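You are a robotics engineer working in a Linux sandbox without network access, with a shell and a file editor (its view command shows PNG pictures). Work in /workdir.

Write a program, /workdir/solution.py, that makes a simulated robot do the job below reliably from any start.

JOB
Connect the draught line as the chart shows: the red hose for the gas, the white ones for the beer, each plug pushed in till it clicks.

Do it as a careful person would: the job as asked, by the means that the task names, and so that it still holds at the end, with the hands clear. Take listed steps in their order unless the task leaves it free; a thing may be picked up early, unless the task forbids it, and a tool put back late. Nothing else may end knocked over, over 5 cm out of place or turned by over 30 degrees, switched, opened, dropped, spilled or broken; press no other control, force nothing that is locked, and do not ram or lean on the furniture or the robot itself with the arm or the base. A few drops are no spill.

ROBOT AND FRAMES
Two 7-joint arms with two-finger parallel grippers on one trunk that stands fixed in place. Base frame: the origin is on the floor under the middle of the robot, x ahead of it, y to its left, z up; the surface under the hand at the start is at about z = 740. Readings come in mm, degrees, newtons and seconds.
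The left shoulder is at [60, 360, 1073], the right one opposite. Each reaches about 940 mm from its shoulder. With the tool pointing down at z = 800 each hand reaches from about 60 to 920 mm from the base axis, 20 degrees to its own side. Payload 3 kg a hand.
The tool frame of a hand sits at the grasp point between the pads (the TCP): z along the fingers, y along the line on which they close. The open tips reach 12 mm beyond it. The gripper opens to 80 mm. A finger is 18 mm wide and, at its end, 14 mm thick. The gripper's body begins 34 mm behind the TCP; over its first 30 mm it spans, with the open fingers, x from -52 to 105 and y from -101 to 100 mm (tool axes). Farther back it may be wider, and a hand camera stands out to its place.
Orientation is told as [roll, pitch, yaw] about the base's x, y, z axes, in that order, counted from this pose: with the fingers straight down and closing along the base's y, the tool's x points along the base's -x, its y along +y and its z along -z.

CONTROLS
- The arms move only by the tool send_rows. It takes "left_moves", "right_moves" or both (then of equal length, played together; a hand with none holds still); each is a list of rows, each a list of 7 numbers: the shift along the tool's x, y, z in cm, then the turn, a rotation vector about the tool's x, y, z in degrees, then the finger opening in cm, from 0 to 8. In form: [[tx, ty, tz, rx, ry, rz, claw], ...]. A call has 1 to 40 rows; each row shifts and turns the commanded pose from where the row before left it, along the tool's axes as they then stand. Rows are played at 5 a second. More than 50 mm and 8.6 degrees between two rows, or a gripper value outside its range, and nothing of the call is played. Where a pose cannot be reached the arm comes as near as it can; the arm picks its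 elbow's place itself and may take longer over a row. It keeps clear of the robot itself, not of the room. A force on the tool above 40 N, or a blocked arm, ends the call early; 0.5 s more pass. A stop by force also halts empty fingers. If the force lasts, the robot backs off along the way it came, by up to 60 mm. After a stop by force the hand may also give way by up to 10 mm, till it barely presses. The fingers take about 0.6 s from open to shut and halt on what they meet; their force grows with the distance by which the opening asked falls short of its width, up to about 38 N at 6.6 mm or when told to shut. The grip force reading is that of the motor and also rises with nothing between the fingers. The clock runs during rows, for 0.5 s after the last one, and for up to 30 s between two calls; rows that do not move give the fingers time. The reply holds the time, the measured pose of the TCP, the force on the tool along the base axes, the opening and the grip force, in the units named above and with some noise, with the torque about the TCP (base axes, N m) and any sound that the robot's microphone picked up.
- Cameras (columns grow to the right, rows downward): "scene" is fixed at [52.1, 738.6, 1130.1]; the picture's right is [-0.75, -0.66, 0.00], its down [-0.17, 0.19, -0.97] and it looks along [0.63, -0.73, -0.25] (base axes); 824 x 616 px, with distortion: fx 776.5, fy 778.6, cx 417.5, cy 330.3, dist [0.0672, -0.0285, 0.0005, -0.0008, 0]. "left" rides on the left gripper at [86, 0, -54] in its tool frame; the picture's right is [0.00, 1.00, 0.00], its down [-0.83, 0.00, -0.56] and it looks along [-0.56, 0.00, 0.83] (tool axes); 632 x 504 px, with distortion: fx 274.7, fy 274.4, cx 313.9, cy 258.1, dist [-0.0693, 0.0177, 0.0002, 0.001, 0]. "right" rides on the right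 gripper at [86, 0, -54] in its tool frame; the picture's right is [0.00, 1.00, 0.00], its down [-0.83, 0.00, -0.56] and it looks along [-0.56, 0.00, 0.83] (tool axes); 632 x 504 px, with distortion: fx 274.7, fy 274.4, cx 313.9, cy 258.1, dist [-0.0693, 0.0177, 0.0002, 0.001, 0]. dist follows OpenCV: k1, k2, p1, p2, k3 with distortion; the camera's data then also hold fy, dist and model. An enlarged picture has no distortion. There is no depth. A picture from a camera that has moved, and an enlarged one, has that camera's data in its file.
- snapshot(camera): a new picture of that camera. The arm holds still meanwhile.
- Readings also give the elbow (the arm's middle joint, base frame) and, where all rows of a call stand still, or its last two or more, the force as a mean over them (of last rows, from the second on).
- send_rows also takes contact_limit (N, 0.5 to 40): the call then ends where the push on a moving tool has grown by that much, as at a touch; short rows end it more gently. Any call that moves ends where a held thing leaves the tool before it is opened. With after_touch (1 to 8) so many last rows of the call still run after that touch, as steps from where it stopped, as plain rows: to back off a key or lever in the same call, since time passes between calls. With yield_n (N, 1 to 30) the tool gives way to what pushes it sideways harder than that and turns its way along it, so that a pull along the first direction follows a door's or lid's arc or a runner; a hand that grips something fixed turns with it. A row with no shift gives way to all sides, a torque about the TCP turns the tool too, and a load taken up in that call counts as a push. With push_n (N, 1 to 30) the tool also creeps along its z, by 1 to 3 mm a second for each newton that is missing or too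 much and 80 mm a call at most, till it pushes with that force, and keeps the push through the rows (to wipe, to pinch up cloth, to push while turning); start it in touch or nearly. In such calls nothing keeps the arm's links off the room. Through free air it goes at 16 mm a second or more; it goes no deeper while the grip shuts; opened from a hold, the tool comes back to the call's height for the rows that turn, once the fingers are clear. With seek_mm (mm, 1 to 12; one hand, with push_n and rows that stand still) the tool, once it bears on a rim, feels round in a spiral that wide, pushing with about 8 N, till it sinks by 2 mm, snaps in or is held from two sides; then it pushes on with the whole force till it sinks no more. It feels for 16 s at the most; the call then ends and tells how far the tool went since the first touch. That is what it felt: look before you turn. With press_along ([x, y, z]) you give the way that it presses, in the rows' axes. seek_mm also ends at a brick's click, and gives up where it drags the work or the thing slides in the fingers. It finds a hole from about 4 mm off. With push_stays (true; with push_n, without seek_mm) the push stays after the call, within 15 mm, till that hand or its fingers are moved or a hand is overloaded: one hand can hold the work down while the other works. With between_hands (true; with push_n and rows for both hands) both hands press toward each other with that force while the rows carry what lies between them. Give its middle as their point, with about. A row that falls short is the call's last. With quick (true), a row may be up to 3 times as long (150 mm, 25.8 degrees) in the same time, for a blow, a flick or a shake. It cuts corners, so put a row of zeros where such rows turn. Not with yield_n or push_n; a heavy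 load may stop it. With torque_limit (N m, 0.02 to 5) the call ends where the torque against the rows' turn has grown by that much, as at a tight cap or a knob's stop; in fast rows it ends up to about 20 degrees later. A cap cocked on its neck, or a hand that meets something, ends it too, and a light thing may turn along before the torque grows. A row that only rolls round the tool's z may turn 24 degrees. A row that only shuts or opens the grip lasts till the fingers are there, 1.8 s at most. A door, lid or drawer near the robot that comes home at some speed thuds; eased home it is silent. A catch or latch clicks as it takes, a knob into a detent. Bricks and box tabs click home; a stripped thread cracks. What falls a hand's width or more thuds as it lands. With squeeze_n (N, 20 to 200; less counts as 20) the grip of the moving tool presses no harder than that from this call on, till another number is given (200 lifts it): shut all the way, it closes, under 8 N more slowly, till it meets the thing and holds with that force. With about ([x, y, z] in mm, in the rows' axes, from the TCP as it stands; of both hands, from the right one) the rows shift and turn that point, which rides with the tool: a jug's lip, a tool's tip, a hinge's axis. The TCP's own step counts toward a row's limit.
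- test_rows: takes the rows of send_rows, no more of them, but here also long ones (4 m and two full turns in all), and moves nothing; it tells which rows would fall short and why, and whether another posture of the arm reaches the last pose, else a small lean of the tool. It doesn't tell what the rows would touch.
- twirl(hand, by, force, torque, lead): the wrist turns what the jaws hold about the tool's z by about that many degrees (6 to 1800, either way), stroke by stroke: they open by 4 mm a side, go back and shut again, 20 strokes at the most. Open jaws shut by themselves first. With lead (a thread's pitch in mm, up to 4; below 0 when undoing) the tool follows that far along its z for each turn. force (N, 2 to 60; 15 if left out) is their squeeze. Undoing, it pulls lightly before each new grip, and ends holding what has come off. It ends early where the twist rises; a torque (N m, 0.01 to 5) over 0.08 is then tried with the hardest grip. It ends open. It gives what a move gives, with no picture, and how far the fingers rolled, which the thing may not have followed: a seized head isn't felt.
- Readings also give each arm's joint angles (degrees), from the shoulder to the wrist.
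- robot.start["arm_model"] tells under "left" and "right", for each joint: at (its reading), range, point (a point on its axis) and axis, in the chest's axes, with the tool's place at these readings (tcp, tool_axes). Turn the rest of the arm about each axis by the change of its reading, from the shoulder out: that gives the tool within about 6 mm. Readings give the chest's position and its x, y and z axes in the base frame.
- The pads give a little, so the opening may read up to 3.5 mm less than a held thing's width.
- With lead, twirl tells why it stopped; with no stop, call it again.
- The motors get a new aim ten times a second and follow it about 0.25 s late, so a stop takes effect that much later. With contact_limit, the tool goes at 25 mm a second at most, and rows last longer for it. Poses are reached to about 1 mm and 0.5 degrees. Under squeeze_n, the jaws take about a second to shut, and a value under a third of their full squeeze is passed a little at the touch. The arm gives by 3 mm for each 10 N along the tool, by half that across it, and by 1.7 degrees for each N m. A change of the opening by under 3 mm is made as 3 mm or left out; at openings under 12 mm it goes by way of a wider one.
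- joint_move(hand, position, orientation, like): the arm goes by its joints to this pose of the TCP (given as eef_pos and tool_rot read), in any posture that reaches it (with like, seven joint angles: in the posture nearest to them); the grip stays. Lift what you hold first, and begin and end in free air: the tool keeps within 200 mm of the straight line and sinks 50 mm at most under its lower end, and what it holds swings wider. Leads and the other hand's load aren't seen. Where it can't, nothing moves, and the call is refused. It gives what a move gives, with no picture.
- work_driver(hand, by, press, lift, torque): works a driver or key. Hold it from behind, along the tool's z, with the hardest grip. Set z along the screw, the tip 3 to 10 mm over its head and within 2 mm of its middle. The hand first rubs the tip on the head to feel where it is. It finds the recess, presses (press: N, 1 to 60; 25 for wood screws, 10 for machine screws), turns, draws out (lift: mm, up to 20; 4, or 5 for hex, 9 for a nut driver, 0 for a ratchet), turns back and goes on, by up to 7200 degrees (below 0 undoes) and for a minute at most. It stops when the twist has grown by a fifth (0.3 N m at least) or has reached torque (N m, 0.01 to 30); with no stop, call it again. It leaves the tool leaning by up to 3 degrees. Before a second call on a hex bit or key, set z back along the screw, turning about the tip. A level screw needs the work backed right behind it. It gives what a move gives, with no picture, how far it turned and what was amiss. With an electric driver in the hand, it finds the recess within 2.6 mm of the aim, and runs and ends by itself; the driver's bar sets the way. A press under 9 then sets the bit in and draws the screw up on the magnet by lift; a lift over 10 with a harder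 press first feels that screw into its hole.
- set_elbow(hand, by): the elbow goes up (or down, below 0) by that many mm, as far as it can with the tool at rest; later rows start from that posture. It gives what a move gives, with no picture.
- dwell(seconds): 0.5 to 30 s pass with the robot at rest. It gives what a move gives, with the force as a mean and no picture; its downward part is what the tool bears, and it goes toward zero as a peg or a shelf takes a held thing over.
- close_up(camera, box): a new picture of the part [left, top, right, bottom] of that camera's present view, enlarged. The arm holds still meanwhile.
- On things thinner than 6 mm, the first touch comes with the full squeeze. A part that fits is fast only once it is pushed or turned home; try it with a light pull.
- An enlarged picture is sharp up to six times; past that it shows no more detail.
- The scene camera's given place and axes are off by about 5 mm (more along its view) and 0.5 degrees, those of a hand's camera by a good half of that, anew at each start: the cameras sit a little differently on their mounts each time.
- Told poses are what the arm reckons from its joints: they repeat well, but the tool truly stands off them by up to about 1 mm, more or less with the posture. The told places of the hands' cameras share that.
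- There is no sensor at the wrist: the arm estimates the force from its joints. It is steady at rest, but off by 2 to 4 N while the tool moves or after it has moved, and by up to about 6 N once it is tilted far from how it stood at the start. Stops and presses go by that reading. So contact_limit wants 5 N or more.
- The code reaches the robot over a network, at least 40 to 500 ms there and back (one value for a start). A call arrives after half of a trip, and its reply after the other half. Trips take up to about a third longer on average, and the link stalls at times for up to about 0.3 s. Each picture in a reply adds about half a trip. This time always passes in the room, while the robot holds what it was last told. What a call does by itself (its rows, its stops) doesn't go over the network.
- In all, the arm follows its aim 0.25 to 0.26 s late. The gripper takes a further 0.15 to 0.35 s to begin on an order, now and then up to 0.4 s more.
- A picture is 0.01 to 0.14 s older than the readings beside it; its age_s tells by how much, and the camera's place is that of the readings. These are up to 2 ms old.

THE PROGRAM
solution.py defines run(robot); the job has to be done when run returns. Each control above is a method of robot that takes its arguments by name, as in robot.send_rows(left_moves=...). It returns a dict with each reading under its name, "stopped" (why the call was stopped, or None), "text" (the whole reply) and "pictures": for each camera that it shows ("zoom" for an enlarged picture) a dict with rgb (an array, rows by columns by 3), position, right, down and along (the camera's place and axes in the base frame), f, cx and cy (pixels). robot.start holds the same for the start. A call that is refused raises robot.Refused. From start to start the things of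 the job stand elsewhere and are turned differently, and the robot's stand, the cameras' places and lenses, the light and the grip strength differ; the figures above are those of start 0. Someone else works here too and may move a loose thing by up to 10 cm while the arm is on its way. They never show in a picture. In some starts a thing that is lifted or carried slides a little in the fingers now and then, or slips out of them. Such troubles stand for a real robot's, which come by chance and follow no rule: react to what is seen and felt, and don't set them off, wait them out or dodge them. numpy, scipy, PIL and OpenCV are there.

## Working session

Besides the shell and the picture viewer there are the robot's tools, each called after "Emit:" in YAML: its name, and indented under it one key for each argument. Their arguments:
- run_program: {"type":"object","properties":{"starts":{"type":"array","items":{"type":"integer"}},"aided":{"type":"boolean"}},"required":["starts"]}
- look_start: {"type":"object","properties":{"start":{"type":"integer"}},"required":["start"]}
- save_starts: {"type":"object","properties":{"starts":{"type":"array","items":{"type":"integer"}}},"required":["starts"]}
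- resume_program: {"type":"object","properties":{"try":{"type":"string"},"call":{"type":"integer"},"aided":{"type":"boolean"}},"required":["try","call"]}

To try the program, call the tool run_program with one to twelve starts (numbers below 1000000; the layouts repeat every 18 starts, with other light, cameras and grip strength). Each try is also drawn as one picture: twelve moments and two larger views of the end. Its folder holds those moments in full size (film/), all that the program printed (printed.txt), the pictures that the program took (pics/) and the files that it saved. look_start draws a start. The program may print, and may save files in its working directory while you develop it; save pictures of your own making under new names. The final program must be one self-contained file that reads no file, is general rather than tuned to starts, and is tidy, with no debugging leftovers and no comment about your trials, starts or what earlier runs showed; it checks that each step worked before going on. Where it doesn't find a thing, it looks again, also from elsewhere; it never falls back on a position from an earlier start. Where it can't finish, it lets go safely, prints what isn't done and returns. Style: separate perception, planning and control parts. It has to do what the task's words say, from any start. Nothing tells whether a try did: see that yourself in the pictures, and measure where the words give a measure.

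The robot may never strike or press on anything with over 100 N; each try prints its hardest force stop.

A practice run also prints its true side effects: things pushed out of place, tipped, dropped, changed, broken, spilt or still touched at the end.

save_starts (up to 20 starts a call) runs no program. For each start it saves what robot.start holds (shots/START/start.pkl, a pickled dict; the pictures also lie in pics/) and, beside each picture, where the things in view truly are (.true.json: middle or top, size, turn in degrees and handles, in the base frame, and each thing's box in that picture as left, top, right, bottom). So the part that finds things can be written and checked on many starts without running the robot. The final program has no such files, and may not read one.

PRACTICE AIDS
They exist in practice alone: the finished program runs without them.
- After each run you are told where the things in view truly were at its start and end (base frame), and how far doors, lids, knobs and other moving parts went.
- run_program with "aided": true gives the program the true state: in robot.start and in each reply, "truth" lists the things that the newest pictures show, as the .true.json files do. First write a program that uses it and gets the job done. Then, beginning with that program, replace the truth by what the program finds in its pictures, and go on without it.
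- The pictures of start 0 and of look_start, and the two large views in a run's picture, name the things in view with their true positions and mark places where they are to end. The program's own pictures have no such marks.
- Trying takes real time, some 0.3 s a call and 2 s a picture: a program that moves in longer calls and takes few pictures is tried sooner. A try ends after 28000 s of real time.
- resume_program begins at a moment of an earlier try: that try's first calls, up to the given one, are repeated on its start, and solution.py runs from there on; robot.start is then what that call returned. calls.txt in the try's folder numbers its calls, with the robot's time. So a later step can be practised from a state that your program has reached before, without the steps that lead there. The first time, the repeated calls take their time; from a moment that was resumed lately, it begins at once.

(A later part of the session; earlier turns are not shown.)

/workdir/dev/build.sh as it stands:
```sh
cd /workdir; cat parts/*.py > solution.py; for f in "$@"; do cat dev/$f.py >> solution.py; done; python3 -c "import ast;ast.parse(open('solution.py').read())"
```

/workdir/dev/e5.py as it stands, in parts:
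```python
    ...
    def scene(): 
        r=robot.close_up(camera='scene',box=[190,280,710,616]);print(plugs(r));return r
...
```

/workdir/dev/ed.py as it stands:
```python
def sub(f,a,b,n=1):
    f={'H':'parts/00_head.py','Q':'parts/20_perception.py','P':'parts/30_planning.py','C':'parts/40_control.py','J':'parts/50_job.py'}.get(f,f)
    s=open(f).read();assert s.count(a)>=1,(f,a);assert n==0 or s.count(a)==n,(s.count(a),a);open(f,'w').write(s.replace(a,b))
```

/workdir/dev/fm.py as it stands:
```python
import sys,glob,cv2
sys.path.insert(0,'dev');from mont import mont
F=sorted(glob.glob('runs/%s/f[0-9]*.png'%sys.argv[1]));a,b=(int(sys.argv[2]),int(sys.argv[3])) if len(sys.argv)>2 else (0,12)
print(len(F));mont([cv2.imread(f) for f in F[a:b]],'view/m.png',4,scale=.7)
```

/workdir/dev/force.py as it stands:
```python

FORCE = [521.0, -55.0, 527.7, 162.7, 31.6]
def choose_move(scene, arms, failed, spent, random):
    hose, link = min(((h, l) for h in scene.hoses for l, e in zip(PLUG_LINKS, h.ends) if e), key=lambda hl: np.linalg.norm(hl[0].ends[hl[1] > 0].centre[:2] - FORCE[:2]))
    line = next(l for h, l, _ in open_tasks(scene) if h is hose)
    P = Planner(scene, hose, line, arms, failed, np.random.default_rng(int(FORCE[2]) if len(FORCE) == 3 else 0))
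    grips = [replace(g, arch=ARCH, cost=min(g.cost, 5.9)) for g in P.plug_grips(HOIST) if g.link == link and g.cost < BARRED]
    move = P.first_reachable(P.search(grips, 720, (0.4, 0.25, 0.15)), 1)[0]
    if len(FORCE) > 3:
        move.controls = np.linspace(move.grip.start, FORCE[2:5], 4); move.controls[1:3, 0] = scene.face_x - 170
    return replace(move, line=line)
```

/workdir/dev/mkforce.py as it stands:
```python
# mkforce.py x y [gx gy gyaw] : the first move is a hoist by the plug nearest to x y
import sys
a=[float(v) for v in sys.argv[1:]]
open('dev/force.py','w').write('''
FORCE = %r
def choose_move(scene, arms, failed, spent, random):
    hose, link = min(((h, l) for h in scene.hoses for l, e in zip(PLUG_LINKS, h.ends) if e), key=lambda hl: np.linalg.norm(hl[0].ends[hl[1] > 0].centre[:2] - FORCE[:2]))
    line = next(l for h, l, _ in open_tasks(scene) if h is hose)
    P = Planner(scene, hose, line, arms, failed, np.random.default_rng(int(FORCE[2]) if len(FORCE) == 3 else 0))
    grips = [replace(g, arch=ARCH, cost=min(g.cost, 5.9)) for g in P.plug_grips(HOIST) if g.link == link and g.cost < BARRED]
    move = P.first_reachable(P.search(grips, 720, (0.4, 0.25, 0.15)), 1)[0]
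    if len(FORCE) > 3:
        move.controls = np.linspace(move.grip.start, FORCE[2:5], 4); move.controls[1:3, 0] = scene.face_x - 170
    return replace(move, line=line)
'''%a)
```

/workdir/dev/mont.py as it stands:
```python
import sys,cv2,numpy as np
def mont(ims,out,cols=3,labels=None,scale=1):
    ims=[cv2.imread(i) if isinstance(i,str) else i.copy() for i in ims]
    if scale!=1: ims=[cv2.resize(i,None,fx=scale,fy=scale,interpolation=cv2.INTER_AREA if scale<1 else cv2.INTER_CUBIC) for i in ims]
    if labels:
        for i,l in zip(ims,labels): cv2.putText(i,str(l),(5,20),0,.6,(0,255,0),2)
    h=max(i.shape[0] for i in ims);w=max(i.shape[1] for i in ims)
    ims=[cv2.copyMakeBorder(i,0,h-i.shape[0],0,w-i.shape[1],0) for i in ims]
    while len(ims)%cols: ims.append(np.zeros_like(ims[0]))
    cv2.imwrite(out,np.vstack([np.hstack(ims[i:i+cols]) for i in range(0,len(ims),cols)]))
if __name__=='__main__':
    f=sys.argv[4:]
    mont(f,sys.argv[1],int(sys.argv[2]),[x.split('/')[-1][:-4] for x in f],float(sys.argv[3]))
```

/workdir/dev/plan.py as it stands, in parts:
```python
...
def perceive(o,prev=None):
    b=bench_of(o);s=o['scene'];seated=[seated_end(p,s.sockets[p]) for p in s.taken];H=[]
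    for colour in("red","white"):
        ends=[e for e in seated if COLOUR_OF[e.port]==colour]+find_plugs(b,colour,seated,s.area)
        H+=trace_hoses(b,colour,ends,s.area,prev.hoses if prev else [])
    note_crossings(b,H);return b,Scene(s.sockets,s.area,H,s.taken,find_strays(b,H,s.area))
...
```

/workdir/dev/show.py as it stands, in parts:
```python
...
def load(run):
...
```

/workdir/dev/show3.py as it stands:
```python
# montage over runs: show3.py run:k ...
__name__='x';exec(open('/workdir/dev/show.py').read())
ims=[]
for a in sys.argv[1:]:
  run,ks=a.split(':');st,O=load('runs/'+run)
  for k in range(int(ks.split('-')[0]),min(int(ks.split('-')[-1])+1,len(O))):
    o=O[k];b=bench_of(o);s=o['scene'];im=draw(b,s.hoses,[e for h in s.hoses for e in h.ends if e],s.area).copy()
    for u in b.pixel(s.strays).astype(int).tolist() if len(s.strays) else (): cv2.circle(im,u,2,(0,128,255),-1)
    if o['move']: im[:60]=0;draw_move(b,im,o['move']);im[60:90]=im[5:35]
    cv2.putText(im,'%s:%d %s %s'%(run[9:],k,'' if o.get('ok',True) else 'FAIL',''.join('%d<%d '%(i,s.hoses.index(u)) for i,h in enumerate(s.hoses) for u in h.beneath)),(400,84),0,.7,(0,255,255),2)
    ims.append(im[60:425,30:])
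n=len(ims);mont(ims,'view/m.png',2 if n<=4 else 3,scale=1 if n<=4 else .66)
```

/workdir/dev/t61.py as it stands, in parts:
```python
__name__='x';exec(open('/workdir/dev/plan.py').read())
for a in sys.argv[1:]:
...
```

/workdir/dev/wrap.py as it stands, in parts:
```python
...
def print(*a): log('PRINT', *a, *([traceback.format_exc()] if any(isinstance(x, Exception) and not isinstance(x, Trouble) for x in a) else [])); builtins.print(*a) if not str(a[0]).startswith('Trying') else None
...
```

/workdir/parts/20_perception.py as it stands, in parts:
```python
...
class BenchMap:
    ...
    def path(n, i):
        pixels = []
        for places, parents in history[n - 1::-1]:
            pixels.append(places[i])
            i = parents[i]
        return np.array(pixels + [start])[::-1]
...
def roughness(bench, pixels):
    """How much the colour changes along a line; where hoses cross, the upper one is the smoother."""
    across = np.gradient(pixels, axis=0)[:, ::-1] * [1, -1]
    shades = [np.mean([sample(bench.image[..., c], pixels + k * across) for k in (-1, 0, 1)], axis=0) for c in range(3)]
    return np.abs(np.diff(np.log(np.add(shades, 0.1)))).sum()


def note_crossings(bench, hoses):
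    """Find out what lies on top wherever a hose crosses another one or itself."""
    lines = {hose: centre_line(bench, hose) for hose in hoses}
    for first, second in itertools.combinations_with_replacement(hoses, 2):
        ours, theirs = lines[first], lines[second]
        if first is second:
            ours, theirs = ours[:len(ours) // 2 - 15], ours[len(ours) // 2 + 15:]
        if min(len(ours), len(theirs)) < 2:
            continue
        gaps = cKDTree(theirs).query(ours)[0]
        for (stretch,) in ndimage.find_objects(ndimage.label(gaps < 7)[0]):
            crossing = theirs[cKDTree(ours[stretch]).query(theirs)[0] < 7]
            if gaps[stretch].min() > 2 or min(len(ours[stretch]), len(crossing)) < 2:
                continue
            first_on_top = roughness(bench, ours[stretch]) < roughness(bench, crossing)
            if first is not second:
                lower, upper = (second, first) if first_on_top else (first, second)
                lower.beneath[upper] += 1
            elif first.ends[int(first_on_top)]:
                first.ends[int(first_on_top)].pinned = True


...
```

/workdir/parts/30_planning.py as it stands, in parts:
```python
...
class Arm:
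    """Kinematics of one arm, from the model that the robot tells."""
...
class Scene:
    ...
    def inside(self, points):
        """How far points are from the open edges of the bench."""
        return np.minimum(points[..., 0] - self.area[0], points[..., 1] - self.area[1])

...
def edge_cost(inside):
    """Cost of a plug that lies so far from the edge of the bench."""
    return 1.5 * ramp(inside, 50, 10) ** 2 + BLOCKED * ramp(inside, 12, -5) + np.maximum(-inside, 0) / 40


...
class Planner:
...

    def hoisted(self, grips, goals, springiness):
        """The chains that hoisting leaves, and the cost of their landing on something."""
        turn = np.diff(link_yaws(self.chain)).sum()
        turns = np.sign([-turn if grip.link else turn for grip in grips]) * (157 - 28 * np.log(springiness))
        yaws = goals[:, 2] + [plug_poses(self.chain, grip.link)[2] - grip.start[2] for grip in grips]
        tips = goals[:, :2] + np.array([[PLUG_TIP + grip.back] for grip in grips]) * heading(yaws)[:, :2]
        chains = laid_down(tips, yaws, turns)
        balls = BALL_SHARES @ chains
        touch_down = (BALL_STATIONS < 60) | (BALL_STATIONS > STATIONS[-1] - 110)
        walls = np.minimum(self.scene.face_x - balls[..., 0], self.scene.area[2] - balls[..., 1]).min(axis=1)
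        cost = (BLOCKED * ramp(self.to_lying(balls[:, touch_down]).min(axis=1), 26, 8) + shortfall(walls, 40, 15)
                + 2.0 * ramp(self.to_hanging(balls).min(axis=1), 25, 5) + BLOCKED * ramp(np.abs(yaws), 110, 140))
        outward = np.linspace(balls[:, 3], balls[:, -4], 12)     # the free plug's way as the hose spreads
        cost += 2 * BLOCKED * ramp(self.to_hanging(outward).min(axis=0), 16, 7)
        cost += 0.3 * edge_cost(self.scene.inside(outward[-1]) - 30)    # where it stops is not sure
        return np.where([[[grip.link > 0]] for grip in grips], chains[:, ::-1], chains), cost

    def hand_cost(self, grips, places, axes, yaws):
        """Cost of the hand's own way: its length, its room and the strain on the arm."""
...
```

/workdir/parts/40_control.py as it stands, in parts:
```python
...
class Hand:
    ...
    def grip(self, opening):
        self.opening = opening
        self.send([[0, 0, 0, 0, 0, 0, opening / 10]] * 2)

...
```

Emit:
resume_program:
  try: "062_start179"
  call: 101

```text
start 179: the program ran to its end; ended at 332 s after 45 calls; force stops 0; side effects: beer plug a on the floor; beer plug b on the floor; picture: runs/063_start179/film.png
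truly, at the start (base frame, mm): red hose middle [586.0, 163.0, 744.0]; hose plug middle [527.0, 43.0, 748.0], turned -11.0 degrees; hose plug middle [582.0, 29.0, 748.0], turned -10.0 degrees; white hose middle [447.0, 218.0, 744.0]; hose plug middle [392.0, 96.0, 748.0], turned -9.0 degrees; hose plug middle [446.0, 84.0, 748.0], turned -9.0 degrees; white hose middle [468.0, -176.0, 746.0]; hose plug middle [524.0, -53.0, 748.0], turned -35.0 degrees; hose plug middle [569.0, -88.0, 748.0], turned -28.0 degrees; white hose middle [413.0, -193.0, 745.0]; hose plug middle [401.0, -58.0, 748.0], turned 0.0 degrees; hose plug middle [446.0, -66.0, 749.0], turned -89.0 degrees; stubby bottle middle [597.0, 407.0, 824.0], turned -15.0 degrees; stubby bottle middle [683.0, 407.0, 824.0], turned -65.0 degrees; stubby bottle middle [597.0, 493.0, 824.0], turned -40.0 degrees; notched divider middle [465.0, 395.0, 780.0], turned 0.0 degrees
truly, at the end (base frame, mm): red hose middle [501.0, 251.0, 772.0]; hose plug middle [629.0, 199.0, 792.0], turned -91.0 degrees; hose plug middle [629.0, 300.0, 792.0], turned -89.0 degrees; white hose middle [447.0, 218.0, 744.0]; hose plug middle [392.0, 96.0, 748.0], turned -11.0 degrees; hose plug middle [446.0, 84.0, 748.0], turned -8.0 degrees; white hose middle [425.0, 58.0, 751.0]; hose plug middle [529.0, 164.0, 750.0], turned 140.0 degrees; hose plug middle [567.0, -2.0, 749.0], turned 80.0 degrees; white hose middle [267.0, -121.0, 34.0]; hose plug middle [398.0, -133.0, 9.0], turned 160.0 degrees; hose plug middle [379.0, -194.0, 9.0], turned 160.0 degrees; notched divider middle [465.0, 395.0, 780.0], turned 0.0 degrees; thumb nut middle [412.0, 480.0, 747.0], turned -90.0 degrees; locking peg middle [467.0, 496.0,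 749.0], turned -90.0 degrees; stubby bottle middle [597.0, 493.0, 824.0], turned -40.0 degrees
Not done: KEG BEER to FILTER IN
Not done: FILTER OUT to COOLER IN
Not done: COOLER OUT to TAP IN
h presses 0 cpu 6
```

```bash
cd /workdir; python dev/fm.py 063_start179 0 12; grep -n "heard" runs/063_start179/log.txt | cut -c1-200
```

```text
12
21:   293.9 r [ 484.7   20.8 1218.5] [0.1, -0.1, 46.5] F [-0.8, 0.1, 0.7] w 15.7 J [34, 1, 7, 94, 0, 83, -4] heard: thud, thud
```

View /workdir/view/m.png

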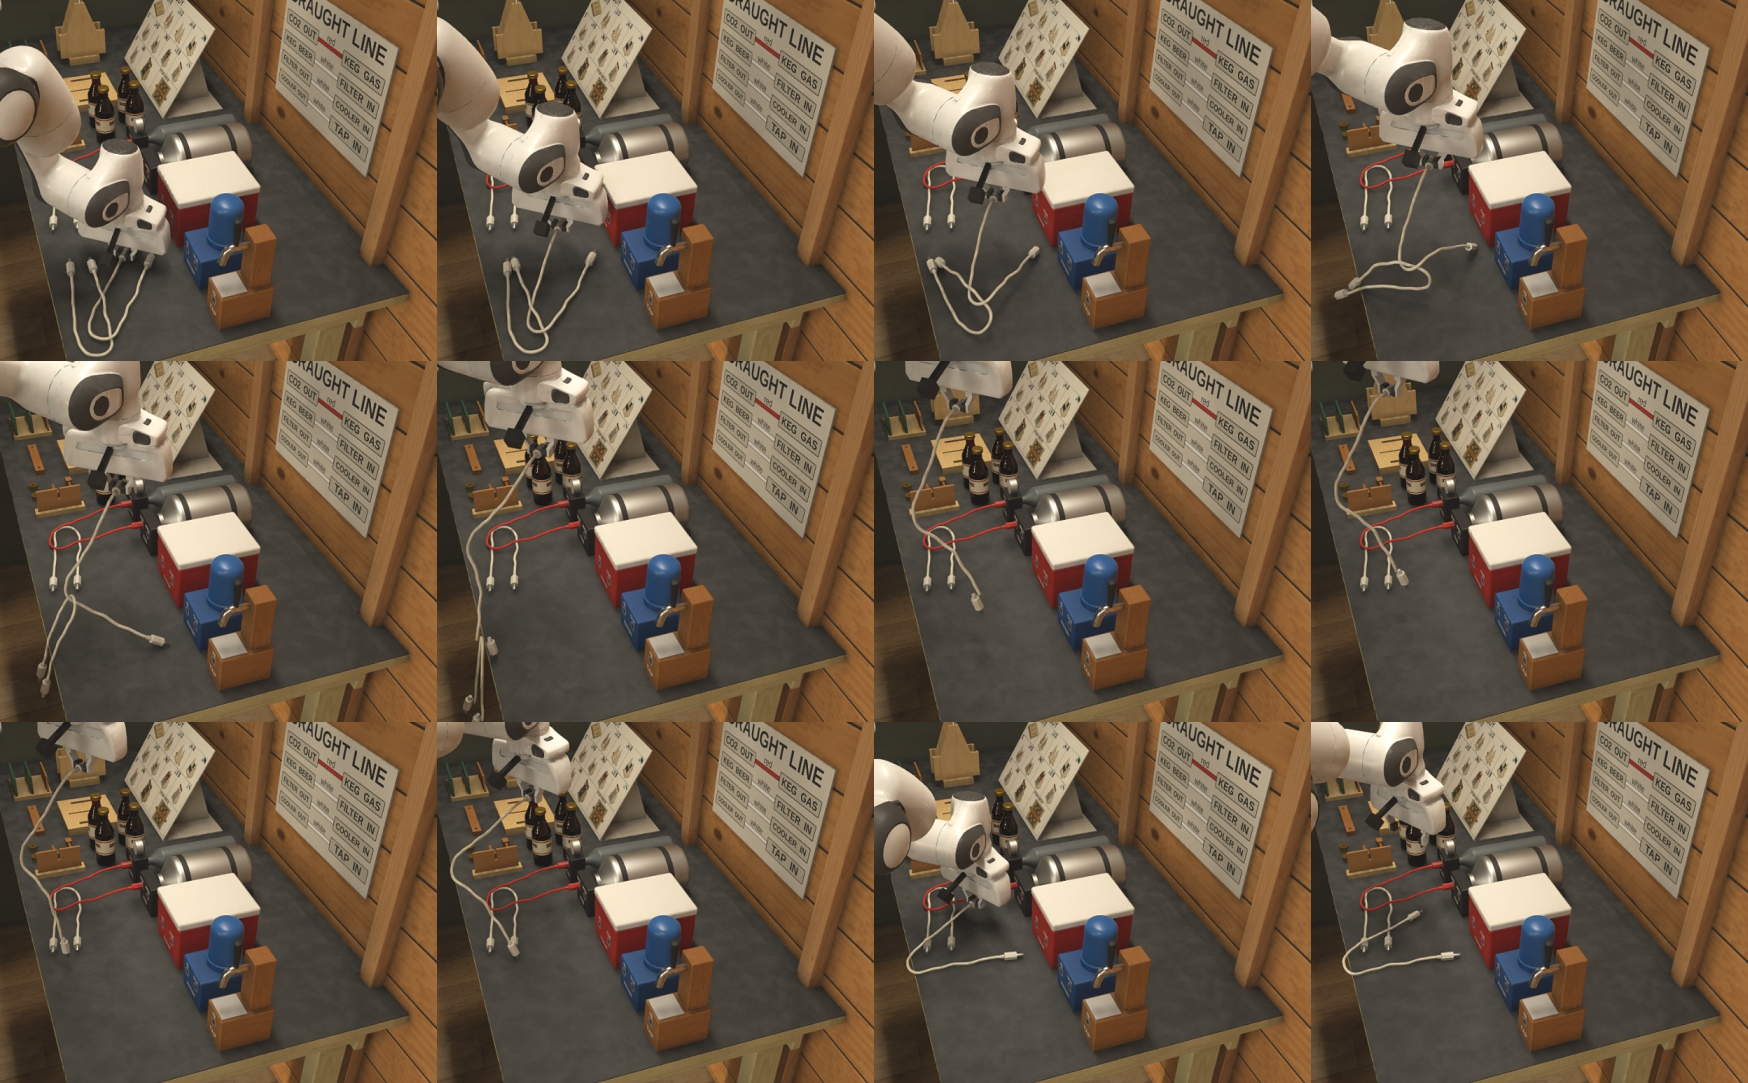

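```bash
cd /workdir; python dev/mkforce.py 399 -61; sh dev/build.sh wrap res force filmh
```

```text
(no output)
```

Emit:
resume_program:
  try: "062_start179"
  call: 101

```text
start 179: the program ran to its end; ended at 335 s after 45 calls; force stops 0; side effects: none; picture: runs/064_start179/film.png
truly, at the start (base frame, mm): red hose middle [586.0, 163.0, 744.0]; hose plug middle [527.0, 43.0, 748.0], turned -11.0 degrees; hose plug middle [582.0, 29.0, 748.0], turned -10.0 degrees; white hose middle [447.0, 218.0, 744.0]; hose plug middle [392.0, 96.0, 748.0], turned -9.0 degrees; hose plug middle [446.0, 84.0, 748.0], turned -9.0 degrees; white hose middle [468.0, -176.0, 746.0]; hose plug middle [524.0, -53.0, 748.0], turned -35.0 degrees; hose plug middle [569.0, -88.0, 748.0], turned -28.0 degrees; white hose middle [413.0, -193.0, 745.0]; hose plug middle [401.0, -58.0, 748.0], turned 0.0 degrees; hose plug middle [446.0, -66.0, 749.0], turned -89.0 degrees; stubby bottle middle [597.0, 407.0, 824.0], turned -15.0 degrees; stubby bottle middle [683.0, 407.0, 824.0], turned -65.0 degrees; stubby bottle middle [597.0, 493.0, 824.0], turned -40.0 degrees; notched divider middle [465.0, 395.0, 780.0], turned 0.0 degrees
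truly, at the end (base frame, mm): red hose middle [501.0, 252.0, 772.0]; hose plug middle [629.0, 199.0, 792.0], turned -91.0 degrees; hose plug middle [629.0, 300.0, 792.0], turned -89.0 degrees; white hose middle [447.0, 218.0, 744.0]; hose plug middle [392.0, 96.0, 748.0], turned -7.0 degrees; hose plug middle [446.0, 84.0, 748.0], turned -8.0 degrees; white hose middle [409.0, 23.0, 745.0]; hose plug middle [529.0, -23.0, 751.0], turned 167.0 degrees; hose plug middle [514.0, -51.0, 748.0], turned 43.0 degrees; white hose middle [430.0, 159.0, 757.0]; hose plug middle [537.0, 61.0, 749.0], turned 123.0 degrees; hose plug middle [410.0, 16.0, 752.0], turned 58.0 degrees; notched divider middle [465.0, 395.0, 780.0], turned 0.0 degrees; thumb nut middle [412.0, 480.0, 747.0], turned -90.0 degrees; locking peg middle [467.0, 496.0, 749.0], turned -90.0 degrees; stubby bottle middle [597.0, 493.0, 824.0], turned -40.0 degrees
Not done: KEG BEER to FILTER IN
Not done: FILTER OUT to COOLER IN
Not done: COOLER OUT to TAP IN
h presses 0 cpu 8
```

```bash
cd /workdir; python dev/mkforce.py 568 -90; sh dev/build.sh wrap res force filmh
```

```text
(no output)
```

Emit:
resume_program:
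  try: "062_start179"
  call: 101

```text
start 179: the program ran to its end; ended at 260 s after 10 calls; force stops 0; side effects: none; picture: runs/065_start179/film.png
truly, at the start (base frame, mm): red hose middle [586.0, 163.0, 744.0]; hose plug middle [527.0, 43.0, 748.0], turned -11.0 degrees; hose plug middle [582.0, 29.0, 748.0], turned -10.0 degrees; white hose middle [447.0, 218.0, 744.0]; hose plug middle [392.0, 96.0, 748.0], turned -9.0 degrees; hose plug middle [446.0, 84.0, 748.0], turned -9.0 degrees; white hose middle [468.0, -176.0, 746.0]; hose plug middle [524.0, -53.0, 748.0], turned -35.0 degrees; hose plug middle [569.0, -88.0, 748.0], turned -28.0 degrees; white hose middle [413.0, -193.0, 745.0]; hose plug middle [401.0, -58.0, 748.0], turned 0.0 degrees; hose plug middle [446.0, -66.0, 749.0], turned -89.0 degrees; stubby bottle middle [597.0, 407.0, 824.0], turned -15.0 degrees; stubby bottle middle [683.0, 407.0, 824.0], turned -65.0 degrees; stubby bottle middle [597.0, 493.0, 824.0], turned -40.0 degrees; notched divider middle [465.0, 395.0, 780.0], turned 0.0 degrees
truly, at the end (base frame, mm): red hose middle [501.0, 251.0, 772.0]; hose plug middle [629.0, 199.0, 792.0], turned -91.0 degrees; hose plug middle [629.0, 300.0, 792.0], turned -89.0 degrees; white hose middle [447.0, 218.0, 744.0]; hose plug middle [392.0, 96.0, 748.0], turned -10.0 degrees; hose plug middle [446.0, 84.0, 748.0], turned -8.0 degrees; white hose middle [468.0, -176.0, 746.0]; hose plug middle [524.0, -53.0, 748.0], turned -35.0 degrees; hose plug middle [569.0, -88.0, 748.0], turned -28.0 degrees; white hose middle [413.0, -193.0, 745.0]; hose plug middle [401.0, -58.0, 748.0], turned 0.0 degrees; hose plug middle [446.0, -66.0, 749.0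], turned -89.0 degrees; notched divider middle [465.0, 395.0, 780.0], turned 0.0 degrees; thumb nut middle [412.0, 480.0, 747.0], turned -90.0 degrees; locking peg middle [467.0, 496.0, 749.0], turned -90.0 degrees; stubby bottle middle [597.0, 493.0, 824.0], turned -40.0 degrees
Not done: KEG BEER to FILTER IN
Not done: FILTER OUT to COOLER IN
Not done: COOLER OUT to TAP IN
 presses 0 cpu 3
```

```bash
cd /workdir; python dev/mkforce.py 579 -57; sh dev/build.sh wrap res force filmh
```

```text
(no output)
```

Emit:
resume_program:
  try: "062_start172"
  call: 98

```text
start 172: the program ran to its end; ended at 272 s after 47 calls; force stops 0; side effects: none; picture: runs/066_start172/film.png
truly, at the start (base frame, mm): red hose middle [722.0, 279.0, 744.0]; hose plug middle [672.0, 154.0, 748.0], turned -6.0 degrees; hose plug middle [728.0, 145.0, 748.0], turned -6.0 degrees; white hose middle [600.0, 247.0, 744.0]; hose plug middle [542.0, 125.0, 748.0], turned -10.0 degrees; hose plug middle [596.0, 112.0, 748.0], turned -9.0 degrees; white hose middle [685.0, -181.0, 747.0]; hose plug middle [724.0, -52.0, 749.0], turned -40.0 degrees; hose plug middle [766.0, -77.0, 749.0], turned -53.0 degrees; white hose middle [684.0, -136.0, 746.0]; hose plug middle [576.0, -55.0, 749.0], turned -49.0 degrees; hose plug middle [623.0, -16.0, 748.0], turned 49.0 degrees; notched divider middle [615.0, 445.0, 780.0], turned 0.0 degrees; stubby bottle middle [747.0, 457.0, 824.0], turned -15.0 degrees; thumb nut middle [562.0, 530.0, 747.0], turned -90.0 degrees; locking peg middle [617.0, 546.0, 749.0], turned -90.0 degrees
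truly, at the end (base frame, mm): red hose middle [651.0, 301.0, 772.0]; hose plug middle [779.0, 249.0, 792.0], turned -91.0 degrees; hose plug middle [779.0, 350.0, 792.0], turned -90.0 degrees; white hose middle [600.0, 247.0, 744.0]; hose plug middle [542.0, 125.0, 748.0], turned -14.0 degrees; hose plug middle [596.0, 112.0, 748.0], turned -12.0 degrees; white hose middle [668.0, -179.0, 744.0]; hose plug middle [650.0, -36.0, 748.0], turned -6.0 degrees; hose plug middle [768.0, -77.0, 748.0], turned -27.0 degrees; white hose middle [579.0, 69.0, 751.0]; hose plug middle [711.0, 8.0, 750.0], turned 66.0 degrees; hose plug middle [600.0, -75.0, 749.0], turned 23.0 degrees; thumb nut middle [562.0, 530.0, 747.0], turned -90.0 degrees; notched divider middle [615.0, 445.0, 780.0], turned 0.0 degrees; thumb nut middle [562.0, 585.0, 747.0], turned -90.0 degrees
Not done: KEG BEER to FILTER IN
Not done: FILTER OUT to COOLER IN
Not done: COOLER OUT to TAP IN
h presses 0 cpu 6
```

```bash
cd /workdir; python - <<'EOF'
import sys,glob,cv2
sys.path.insert(0,'dev');from mont import mont
I=[]
for r in sorted(glob.glob('runs/06[456]_*')):
    F=sorted(glob.glob(r+'/f[0-9]*.png'));print(r,len(F))
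    I+=[cv2.imread(F[min(k,len(F)-1)])[60:,:] for k in (2,4,5,6,11)]
mont(I,'view/m.png',5,scale=.55)
EOF
```

```text
runs/064_start179 12
runs/065_start179 0Traceback (most recent call last):
  File "<stdin>", line 6, in <module>
IndexError: list index out of range
```

View /workdir/view/m.png

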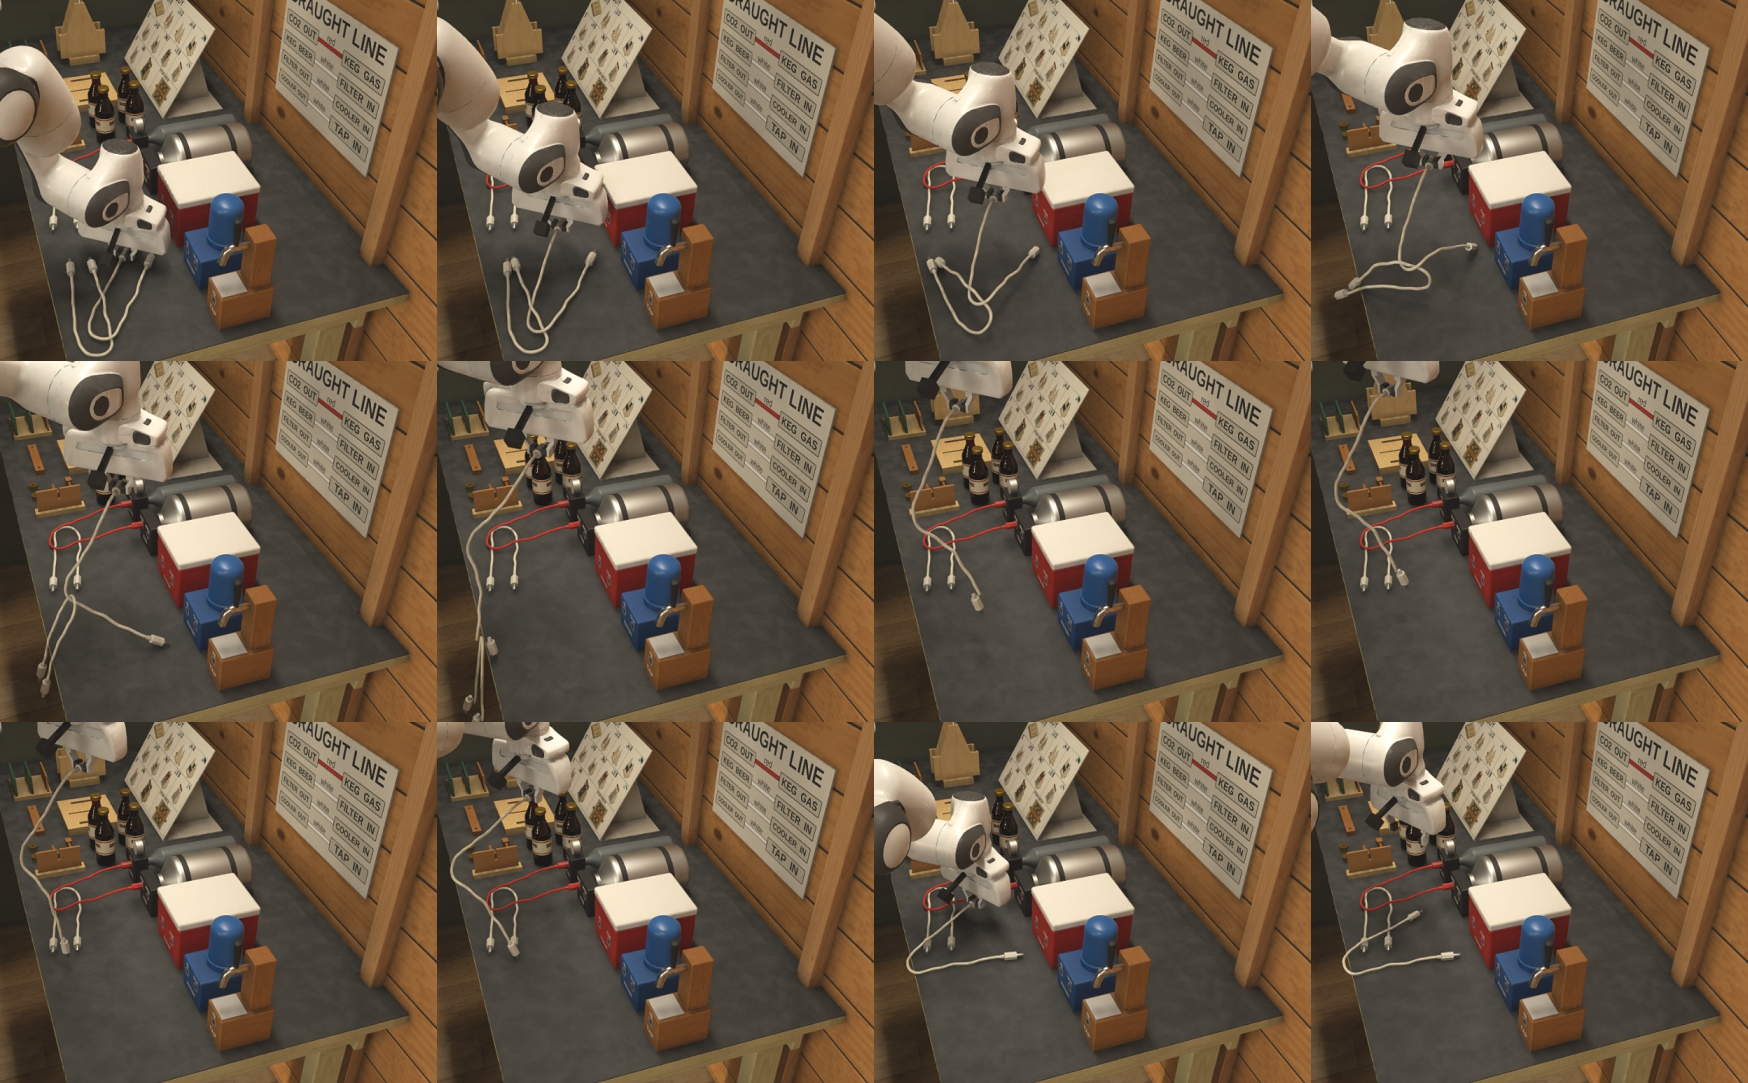

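```bash
cd /workdir; python - <<'EOF'
import sys,glob,cv2
sys.path.insert(0,'dev');from mont import mont
I=[]
for r in sorted(glob.glob('runs/06[46]_*')):
    F=sorted(glob.glob(r+'/f[0-9]*.png'));print(r,len(F))
    I+=[cv2.imread(F[min(k,len(F)-1)])[60:,:] for k in (2,4,5,6,11)]
mont(I,'view/m.png',5,scale=.55)
EOF
grep -h "heard\|MOVE" runs/06[46]_*/log.txt | cut -c1-160
```

```text
runs/064_start179 12
runs/066_start172 12
MOVE hoist white right None link 0 [400.9 -60.9  84.5] cost 2.44 0.00 [544.7  57.5 -27.2]
MOVE hoist white right None link 0 [582.9 -61.9 129.5] cost 1.45 0.12 [703.6  14.5 -31. ]
```

View /workdir/view/m.png

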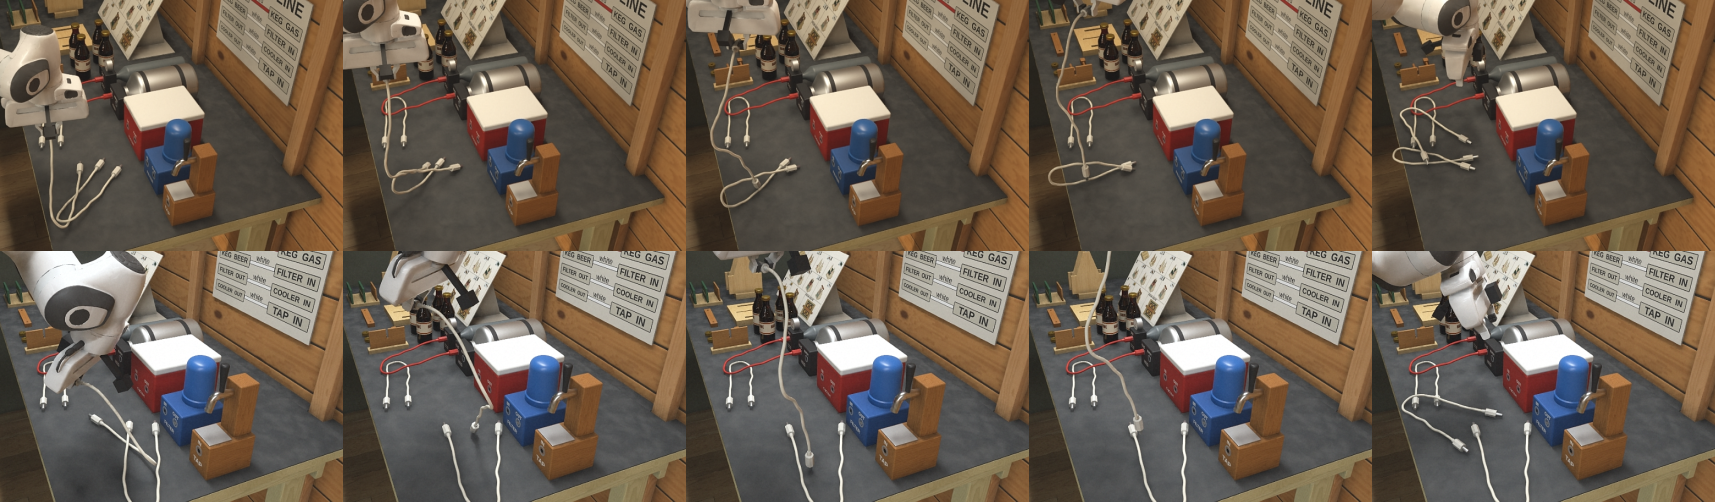

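```bash
cd /workdir; grep -n -A48 "^class End" parts/20_perception.py; sed -n 1,30p dev/show.py | cut -c1-260
```

```text
189:class End:
190-    """One end of a hose: a plug that lies loose, or one that sits in the socket `port`."""
191-    centre: np.ndarray
192-    yaw: float
193-    port: str = None
194-    doubt: float = 0.0
195-    pitch: float = 0.0
196-    pinned: bool = False    # the hose's other half lies across this one
197-    two_way: bool = False   # its stem touches a hose, so that it may as well point the other way
198-
199-    @property
200-    def tail(self):
201-        return self.centre - PLUG_TAIL * heading(self.yaw)
202-
203-    @property
204-    def tip(self):
205-        pitch = np.radians(self.pitch)
206-        return self.centre + PLUG_TIP * (np.cos(pitch) * heading(self.yaw) + np.sin(pitch) * Z)
207-
208-
209-@dataclass(eq=False)
210-class Hose:
211-    """A hose from the collar of ends[0] on; ends[1] is None where that plug was not seen."""
212-    colour: str
213-    ends: tuple
214-    points: np.ndarray
215-    certainty: float = 0.0
216-    beneath: Counter = field(default_factory=Counter)   # the hoses that lie across this one, and how often
217-
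218-    @property
219-    def ports(self):
220-        return [end.port for end in self.ends if end and end.port]
221-
222-
223-def seated_end(port, place):
224-    return End(place - PLUG_HALF * X, 0.0, port)
225-
226-
227-def colour_maps(image, reach):
228-    """How white and how red each pixel is (0 to 1), in an image that is scaled to the mat's grey."""
229-    darkest = image.min(axis=2)
230-    ground = cv2.morphologyEx(cv2.blur(darkest, (3, 3)), cv2.MORPH_OPEN, np.ones((reach, reach), np.uint8))
231-    ground = np.clip(cv2.blur(ground, (reach, reach)), 0.6, 1.3)
232-    white = ramp(darkest / ground, 1.3, 1.7) * ramp(darkest / (image.max(axis=2) + 1e-3), 0.6, 0.72)
233-    red = ramp(image[..., 0] / (image[..., 1:].max(axis=2) + 0.1), 1.45, 1.95)
234-    return {"white": white, "red": red}
235-
236-
237-class BenchMap:
exec(open('/workdir/dev/lib.py').read())
def load(run):
    D=pickle.load(open(run+'/rec.pkl','rb'));out=[]
    for r in D['rec']:
        if r[0]=='bench': out.append(dict(tiles=r[1],args=r[2],move=None))
        if r[0]=='scene':
            s=r[1];o=out[-1];o['raw']=s
            o['scene']=Scene(s['sockets'],s['area'],[Hose(c,tuple(e and End(**e) for e in E),p,ce) for c,E,p,ce in s['hoses']],s['taken'],s.get('strays',np.zeros((0,3))))
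            for h,b in zip(o['scene'].hoses,s.get('beneath',())): h.beneath=Counter(o['scene'].hoses[i] for i in b)
        if r[0]=='move' and 'kind' in r[1]['grip']:
            m=r[1];o=out[-1];o['move']=Move(o['scene'].hoses[m['hose']],Grip(**m['grip']),m['controls'],m['cost'],m['outcome']);o['ok']=m['ok']
    return D['start'],[o for o in out if 'scene' in o]
def bench_of(o): return BenchMap([View(*t,o['raw']['mount']) for t in o['tiles']],*o['args'])
if __name__=='__main__':
    st,O=load(sys.argv[1]);ims=[]
    a,z=(int(sys.argv[2]),int(sys.argv[3])) if len(sys.argv)>2 else (0,99)
    for k,o in list(enumerate(O))[a:z]:
        b=bench_of(o);s=o['scene'];im=draw(b,s.hoses,[e for h in s.hoses for e in h.ends if e],s.area)
        im=im.copy()
        if o['move']:
            im[:60]=0;draw_move(b,im,o['move']);im[40:70]=im[5:35]
        cv2.putText(im,'%d %s'%(k,'' if o.get('ok',True) else 'FAILED'),(640,62),0,.7,(0,255,255),2)
        ims.append(im[40:])
    n=len(ims);mont(ims,'view/m.png',2 if n<=6 else 3,scale=1 if n<=6 else .8)
```

```bash
cd /workdir; export OMP_NUM_THREADS=1; cat > /tmp/e1.py <<'EOF'
exec(open('/workdir/dev/ed.py').read())
sub('Q','''    two_way: bool = False   # its stem''','''    hooks: bool = False     # from here the hose runs under another one, and further on over it
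    two_way: bool = False   # its stem''')
sub('Q','''        gaps = cKDTree(theirs).query(ours)[0]
        for (stretch,) in ndimage.find_objects(ndimage.label(gaps < 7)[0]):
            crossing = theirs[cKDTree(ours[stretch]).query(theirs)[0] < 7]
            if gaps[stretch].min() > 2 or min(len(ours[stretch]), len(crossing)) < 2:
                continue
            first_on_top = roughness(bench, ours[stretch]) < roughness(bench, crossing)
            if first is not second:
                lower, upper = (second, first) if first_on_top else (first, second)
                lower.beneath[upper] += 1
            elif first.ends[int(first_on_top)]:
                first.ends[int(first_on_top)].pinned = True
''','''        found = list(crossings(bench, ours, theirs))
        if first is not second:
            note_weave(first, second, [not on_top for _, on_top in found])
            note_weave(second, first, [on_top for _, on_top in sorted(found)])
        else:
            for end in filter(None, (first.ends[on_top] for _, on_top in found)):
                end.pinned = True
''')
sub('Q','''def note_crossings(bench, hoses):
''','''def crossings(bench, ours, theirs):
    """For each crossing along our line of pixels: how far along theirs it is, and whether ours is on top."""
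    gaps = cKDTree(theirs).query(ours)[0]
    for (stretch,) in ndimage.find_objects(ndimage.label(gaps < 7)[0]):
        near = np.flatnonzero(cKDTree(ours[stretch]).query(theirs)[0] < 7)
        if gaps[stretch].min() <= 2 and min(len(ours[stretch]), len(near)) > 1:
            yield near[0], bool(roughness(bench, ours[stretch]) < roughness(bench, theirs[near]))


def note_weave(hose, other, under):
    """`under` tells for each crossing along the hose whether it passes under the other one."""
    if any(under):
        hose.beneath[other] = sum(under)
        for end, under_first in zip(hose.ends, (under[0], under[-1])):
            if end and under_first and not all(under):
                end.hooks = True


def note_crossings(bench, hoses):
''')
sub('P','''    def hoisted(self, grips, goals, springiness):
        """The chains that hoisting leaves, and the cost of their landing on something."""
''','''    def fling_cost(self, plug):
        """Cost of what hoisting by a plug does to the loose hoses on top.

        Their bends are drawn toward the hand, and that swings their plugs away from it, maybe off the bench.
        """
        cost = 2.0 * plug.hooks
        for other in (other for other in self.hose.beneath if not other.ports):
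            away = np.mean([end.centre for end in other.ends if end], axis=0) - plug.centre
            cost += edge_cost(self.scene.inside(plug.centre + away * max(230 / np.linalg.norm(away), 1.0)))
        return cost

    def hoisted(self, grips, goals, springiness):
        """The chains that hoisting leaves, and the cost of what they stir up or land on."""
''')
sub('P','''    # where it stops is not sure
''','''    # where it stops is not sure
        flings = [end and self.fling_cost(end) for end in self.hose.ends]
        cost += [flings[grip.link > 0] for grip in grips]
''')
EOF
python /tmp/e1.py; sh dev/build.sh wrap; cat dev/lib.py | head -5 | cut -c1-200; cat > dev/t62.py <<'EOF'
__name__='x';exec(open('/workdir/dev/plan.py').read())
for a in sys.argv[1:]:
    run,k=a.split(':');k=int(k);st,O=load('runs/'+run);arms={s:Arm(st,s) for s in('left','right')}
    b,sc=perceive(O[k],O[k-1]['scene'] if k else None);out=[]
    for seed in range(3):
        m=choose_move(sc,arms,[],Counter(),np.random.default_rng(seed));e=m.hose.ends[bool(m.grip.link)]
        out.append((m.grip.kind,m.grip.start[:2].round().tolist(),e.hooks,round(float(m.cost),1)))
    print(a,[[sc.hoses.index(u) for u in h.beneath.elements()] for h in sc.hoses],O[k]['raw']['beneath'],out,flush=True)
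EOF
(python dev/t62.py 062_start179:3 043_start107:3 047_start125:3 & python dev/t62.py 062_start172:3 044_start118:3 044_start136:3; wait)
```

```text
import glob,pickle,sys,time,json,os
sys.path.insert(0,'/workdir/dev')
for _f in sorted(glob.glob('/workdir/parts/*.py')): exec(compile(open(_f).read(),_f,'exec'))
from mont import mont
np.set_printoptions(precision=1,suppress=True,linewidth=200)
062_start179:3 [[], [3], [0, 0, 0, 0], [1]] [[], [3], [0, 0, 0, 0], [1]] [('hoist', [445.0, -75.0], False, 12.7), ('hoist', [445.0, -69.0], False, 12.7), ('hoist', [445.0, -69.0], False, 12.8)]
062_start172:3 [[], [0, 0], [3, 3, 3], [2]] [[], [0, 0], [3, 3, 3], [2]] [('hoist', [580.0, -57.0], False, 13.5), ('hoist', [580.0, -57.0], False, 13.7), ('hoist', [583.0, -62.0], False, 13.6)]
043_start107:3 [[], [2], [1], [0, 0, 0, 0]] [[], [2], [1], [0, 0, 0, 0]] [('hoist', [445.0, -71.0], False, 12.7), ('hoist', [445.0, -77.0], False, 12.8), ('hoist', [445.0, -71.0], False, 12.9)]
044_start118:3 [[], [3], [0, 0], [1, 1, 1]] [[], [0, 0], [3, 3, 3], [2]] [('hoist', [584.0, -63.0], False, 13.6), ('hoist', [580.0, -58.0], False, 13.7), ('hoist', [584.0, -63.0], False, 13.6)]
047_start125:3 [[], [3], [0, 0, 0], [1]] [[], [2], [1], [0, 0, 0]] [('hoist', [447.0, -69.0], False, 12.9), ('hoist', [447.0, -69.0], False, 12.9), ('hoist', [447.0, -69.0], False, 12.9)]
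044_start136:3 [[], [2], [1, 1, 1], [0, 0]] [[], [3, 3, 3], [0, 0], [1]] [('hoist', [583.0, -64.0], False, 13.5), ('hoist', [583.0, -64.0], False, 13.6), ('hoist', [579.0, -59.0], False, 13.6)]
```

```bash
cd /workdir; export OMP_NUM_THREADS=1; grep -E "^MOVE|^PRINT|^PRESS|heard:.*(pop|thud)" runs/062_start178/log.txt | cut -c1-120 | tail -n +13; python dev/show3.py 062_start178:12-17 062_start178:28-33
```

```text
MOVE insert white right COOLER IN link 21 [627.6 -33.2  65.5] cost 0.31 0.03 [706.1  36.8   0. ]
MOVE pull white right None link 21 [566.1  31.4  82.5] cost 10.93 0.00 [574.1  42.2   1.9]
MOVE pull white right None link 0 [574.2  41.9  20.5] cost 11.48 0.00 [614.5  96.9  30.4]
MOVE insert white left KEG BEER link 0 [ 585.8   22.2 -163. ] cost 10.30 0.00 [713.1 150.6   0. ]
MOVE pull white left None link 21 [543.1 169.3   0. ] cost 32.38 5.10 [546.6 108.9  54.4]
PRINT Trying anew: the fingers met something
PRESS COOLER IN
PRESS COOLER OUT
PRESS FILTER OUT
PRESS KEG BEER
PRESS KEG GAS
PRESS TAP IN
PRESS COOLER IN
PRESS COOLER OUT
PRESS FILTER OUT
PRESS KEG BEER
PRESS KEG GAS
PRESS TAP IN
MOVE pull white left None link 21 [ 542.2  171.3 -180. ] cost 29.22 1.01 [ 561.5   67.4 -142.8]
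MOVE pull white right None link 20 [615.1 105.5  30.8] cost 29.56 2.31 [594.1 117.5  55.8]
MOVE pull white left None link 19 [639.6 139.   26. ] cost 31.24 2.30 [640.9 130.5  36. ]
MOVE pull white left None link 21 [ 603.8  100.8 -142.5] cost 30.38 0.00 [ 618.4   76.4 -124.8]
PRINT Trying anew: no way to go on is in sight
MOVE pull white right None link 0 [609.4  67.   50.5] cost 10.21 0.60 [624.6 136.2 106.3]
MOVE pull white left None link 21 [ 585.9  145.9 -129.5] cost 15.79 0.00 [ 610.9   68.2 -103.3]
MOVE insert white left FILTER IN link 21 [ 617.3   80.8 -105. ] cost 9.63 4.99 [ 712.8 -126.1    0. ]
PRINT Connected, but a plug may not be all the way home: CO2 OUT to KEG GAS
PRINT All four lines are connected.
```

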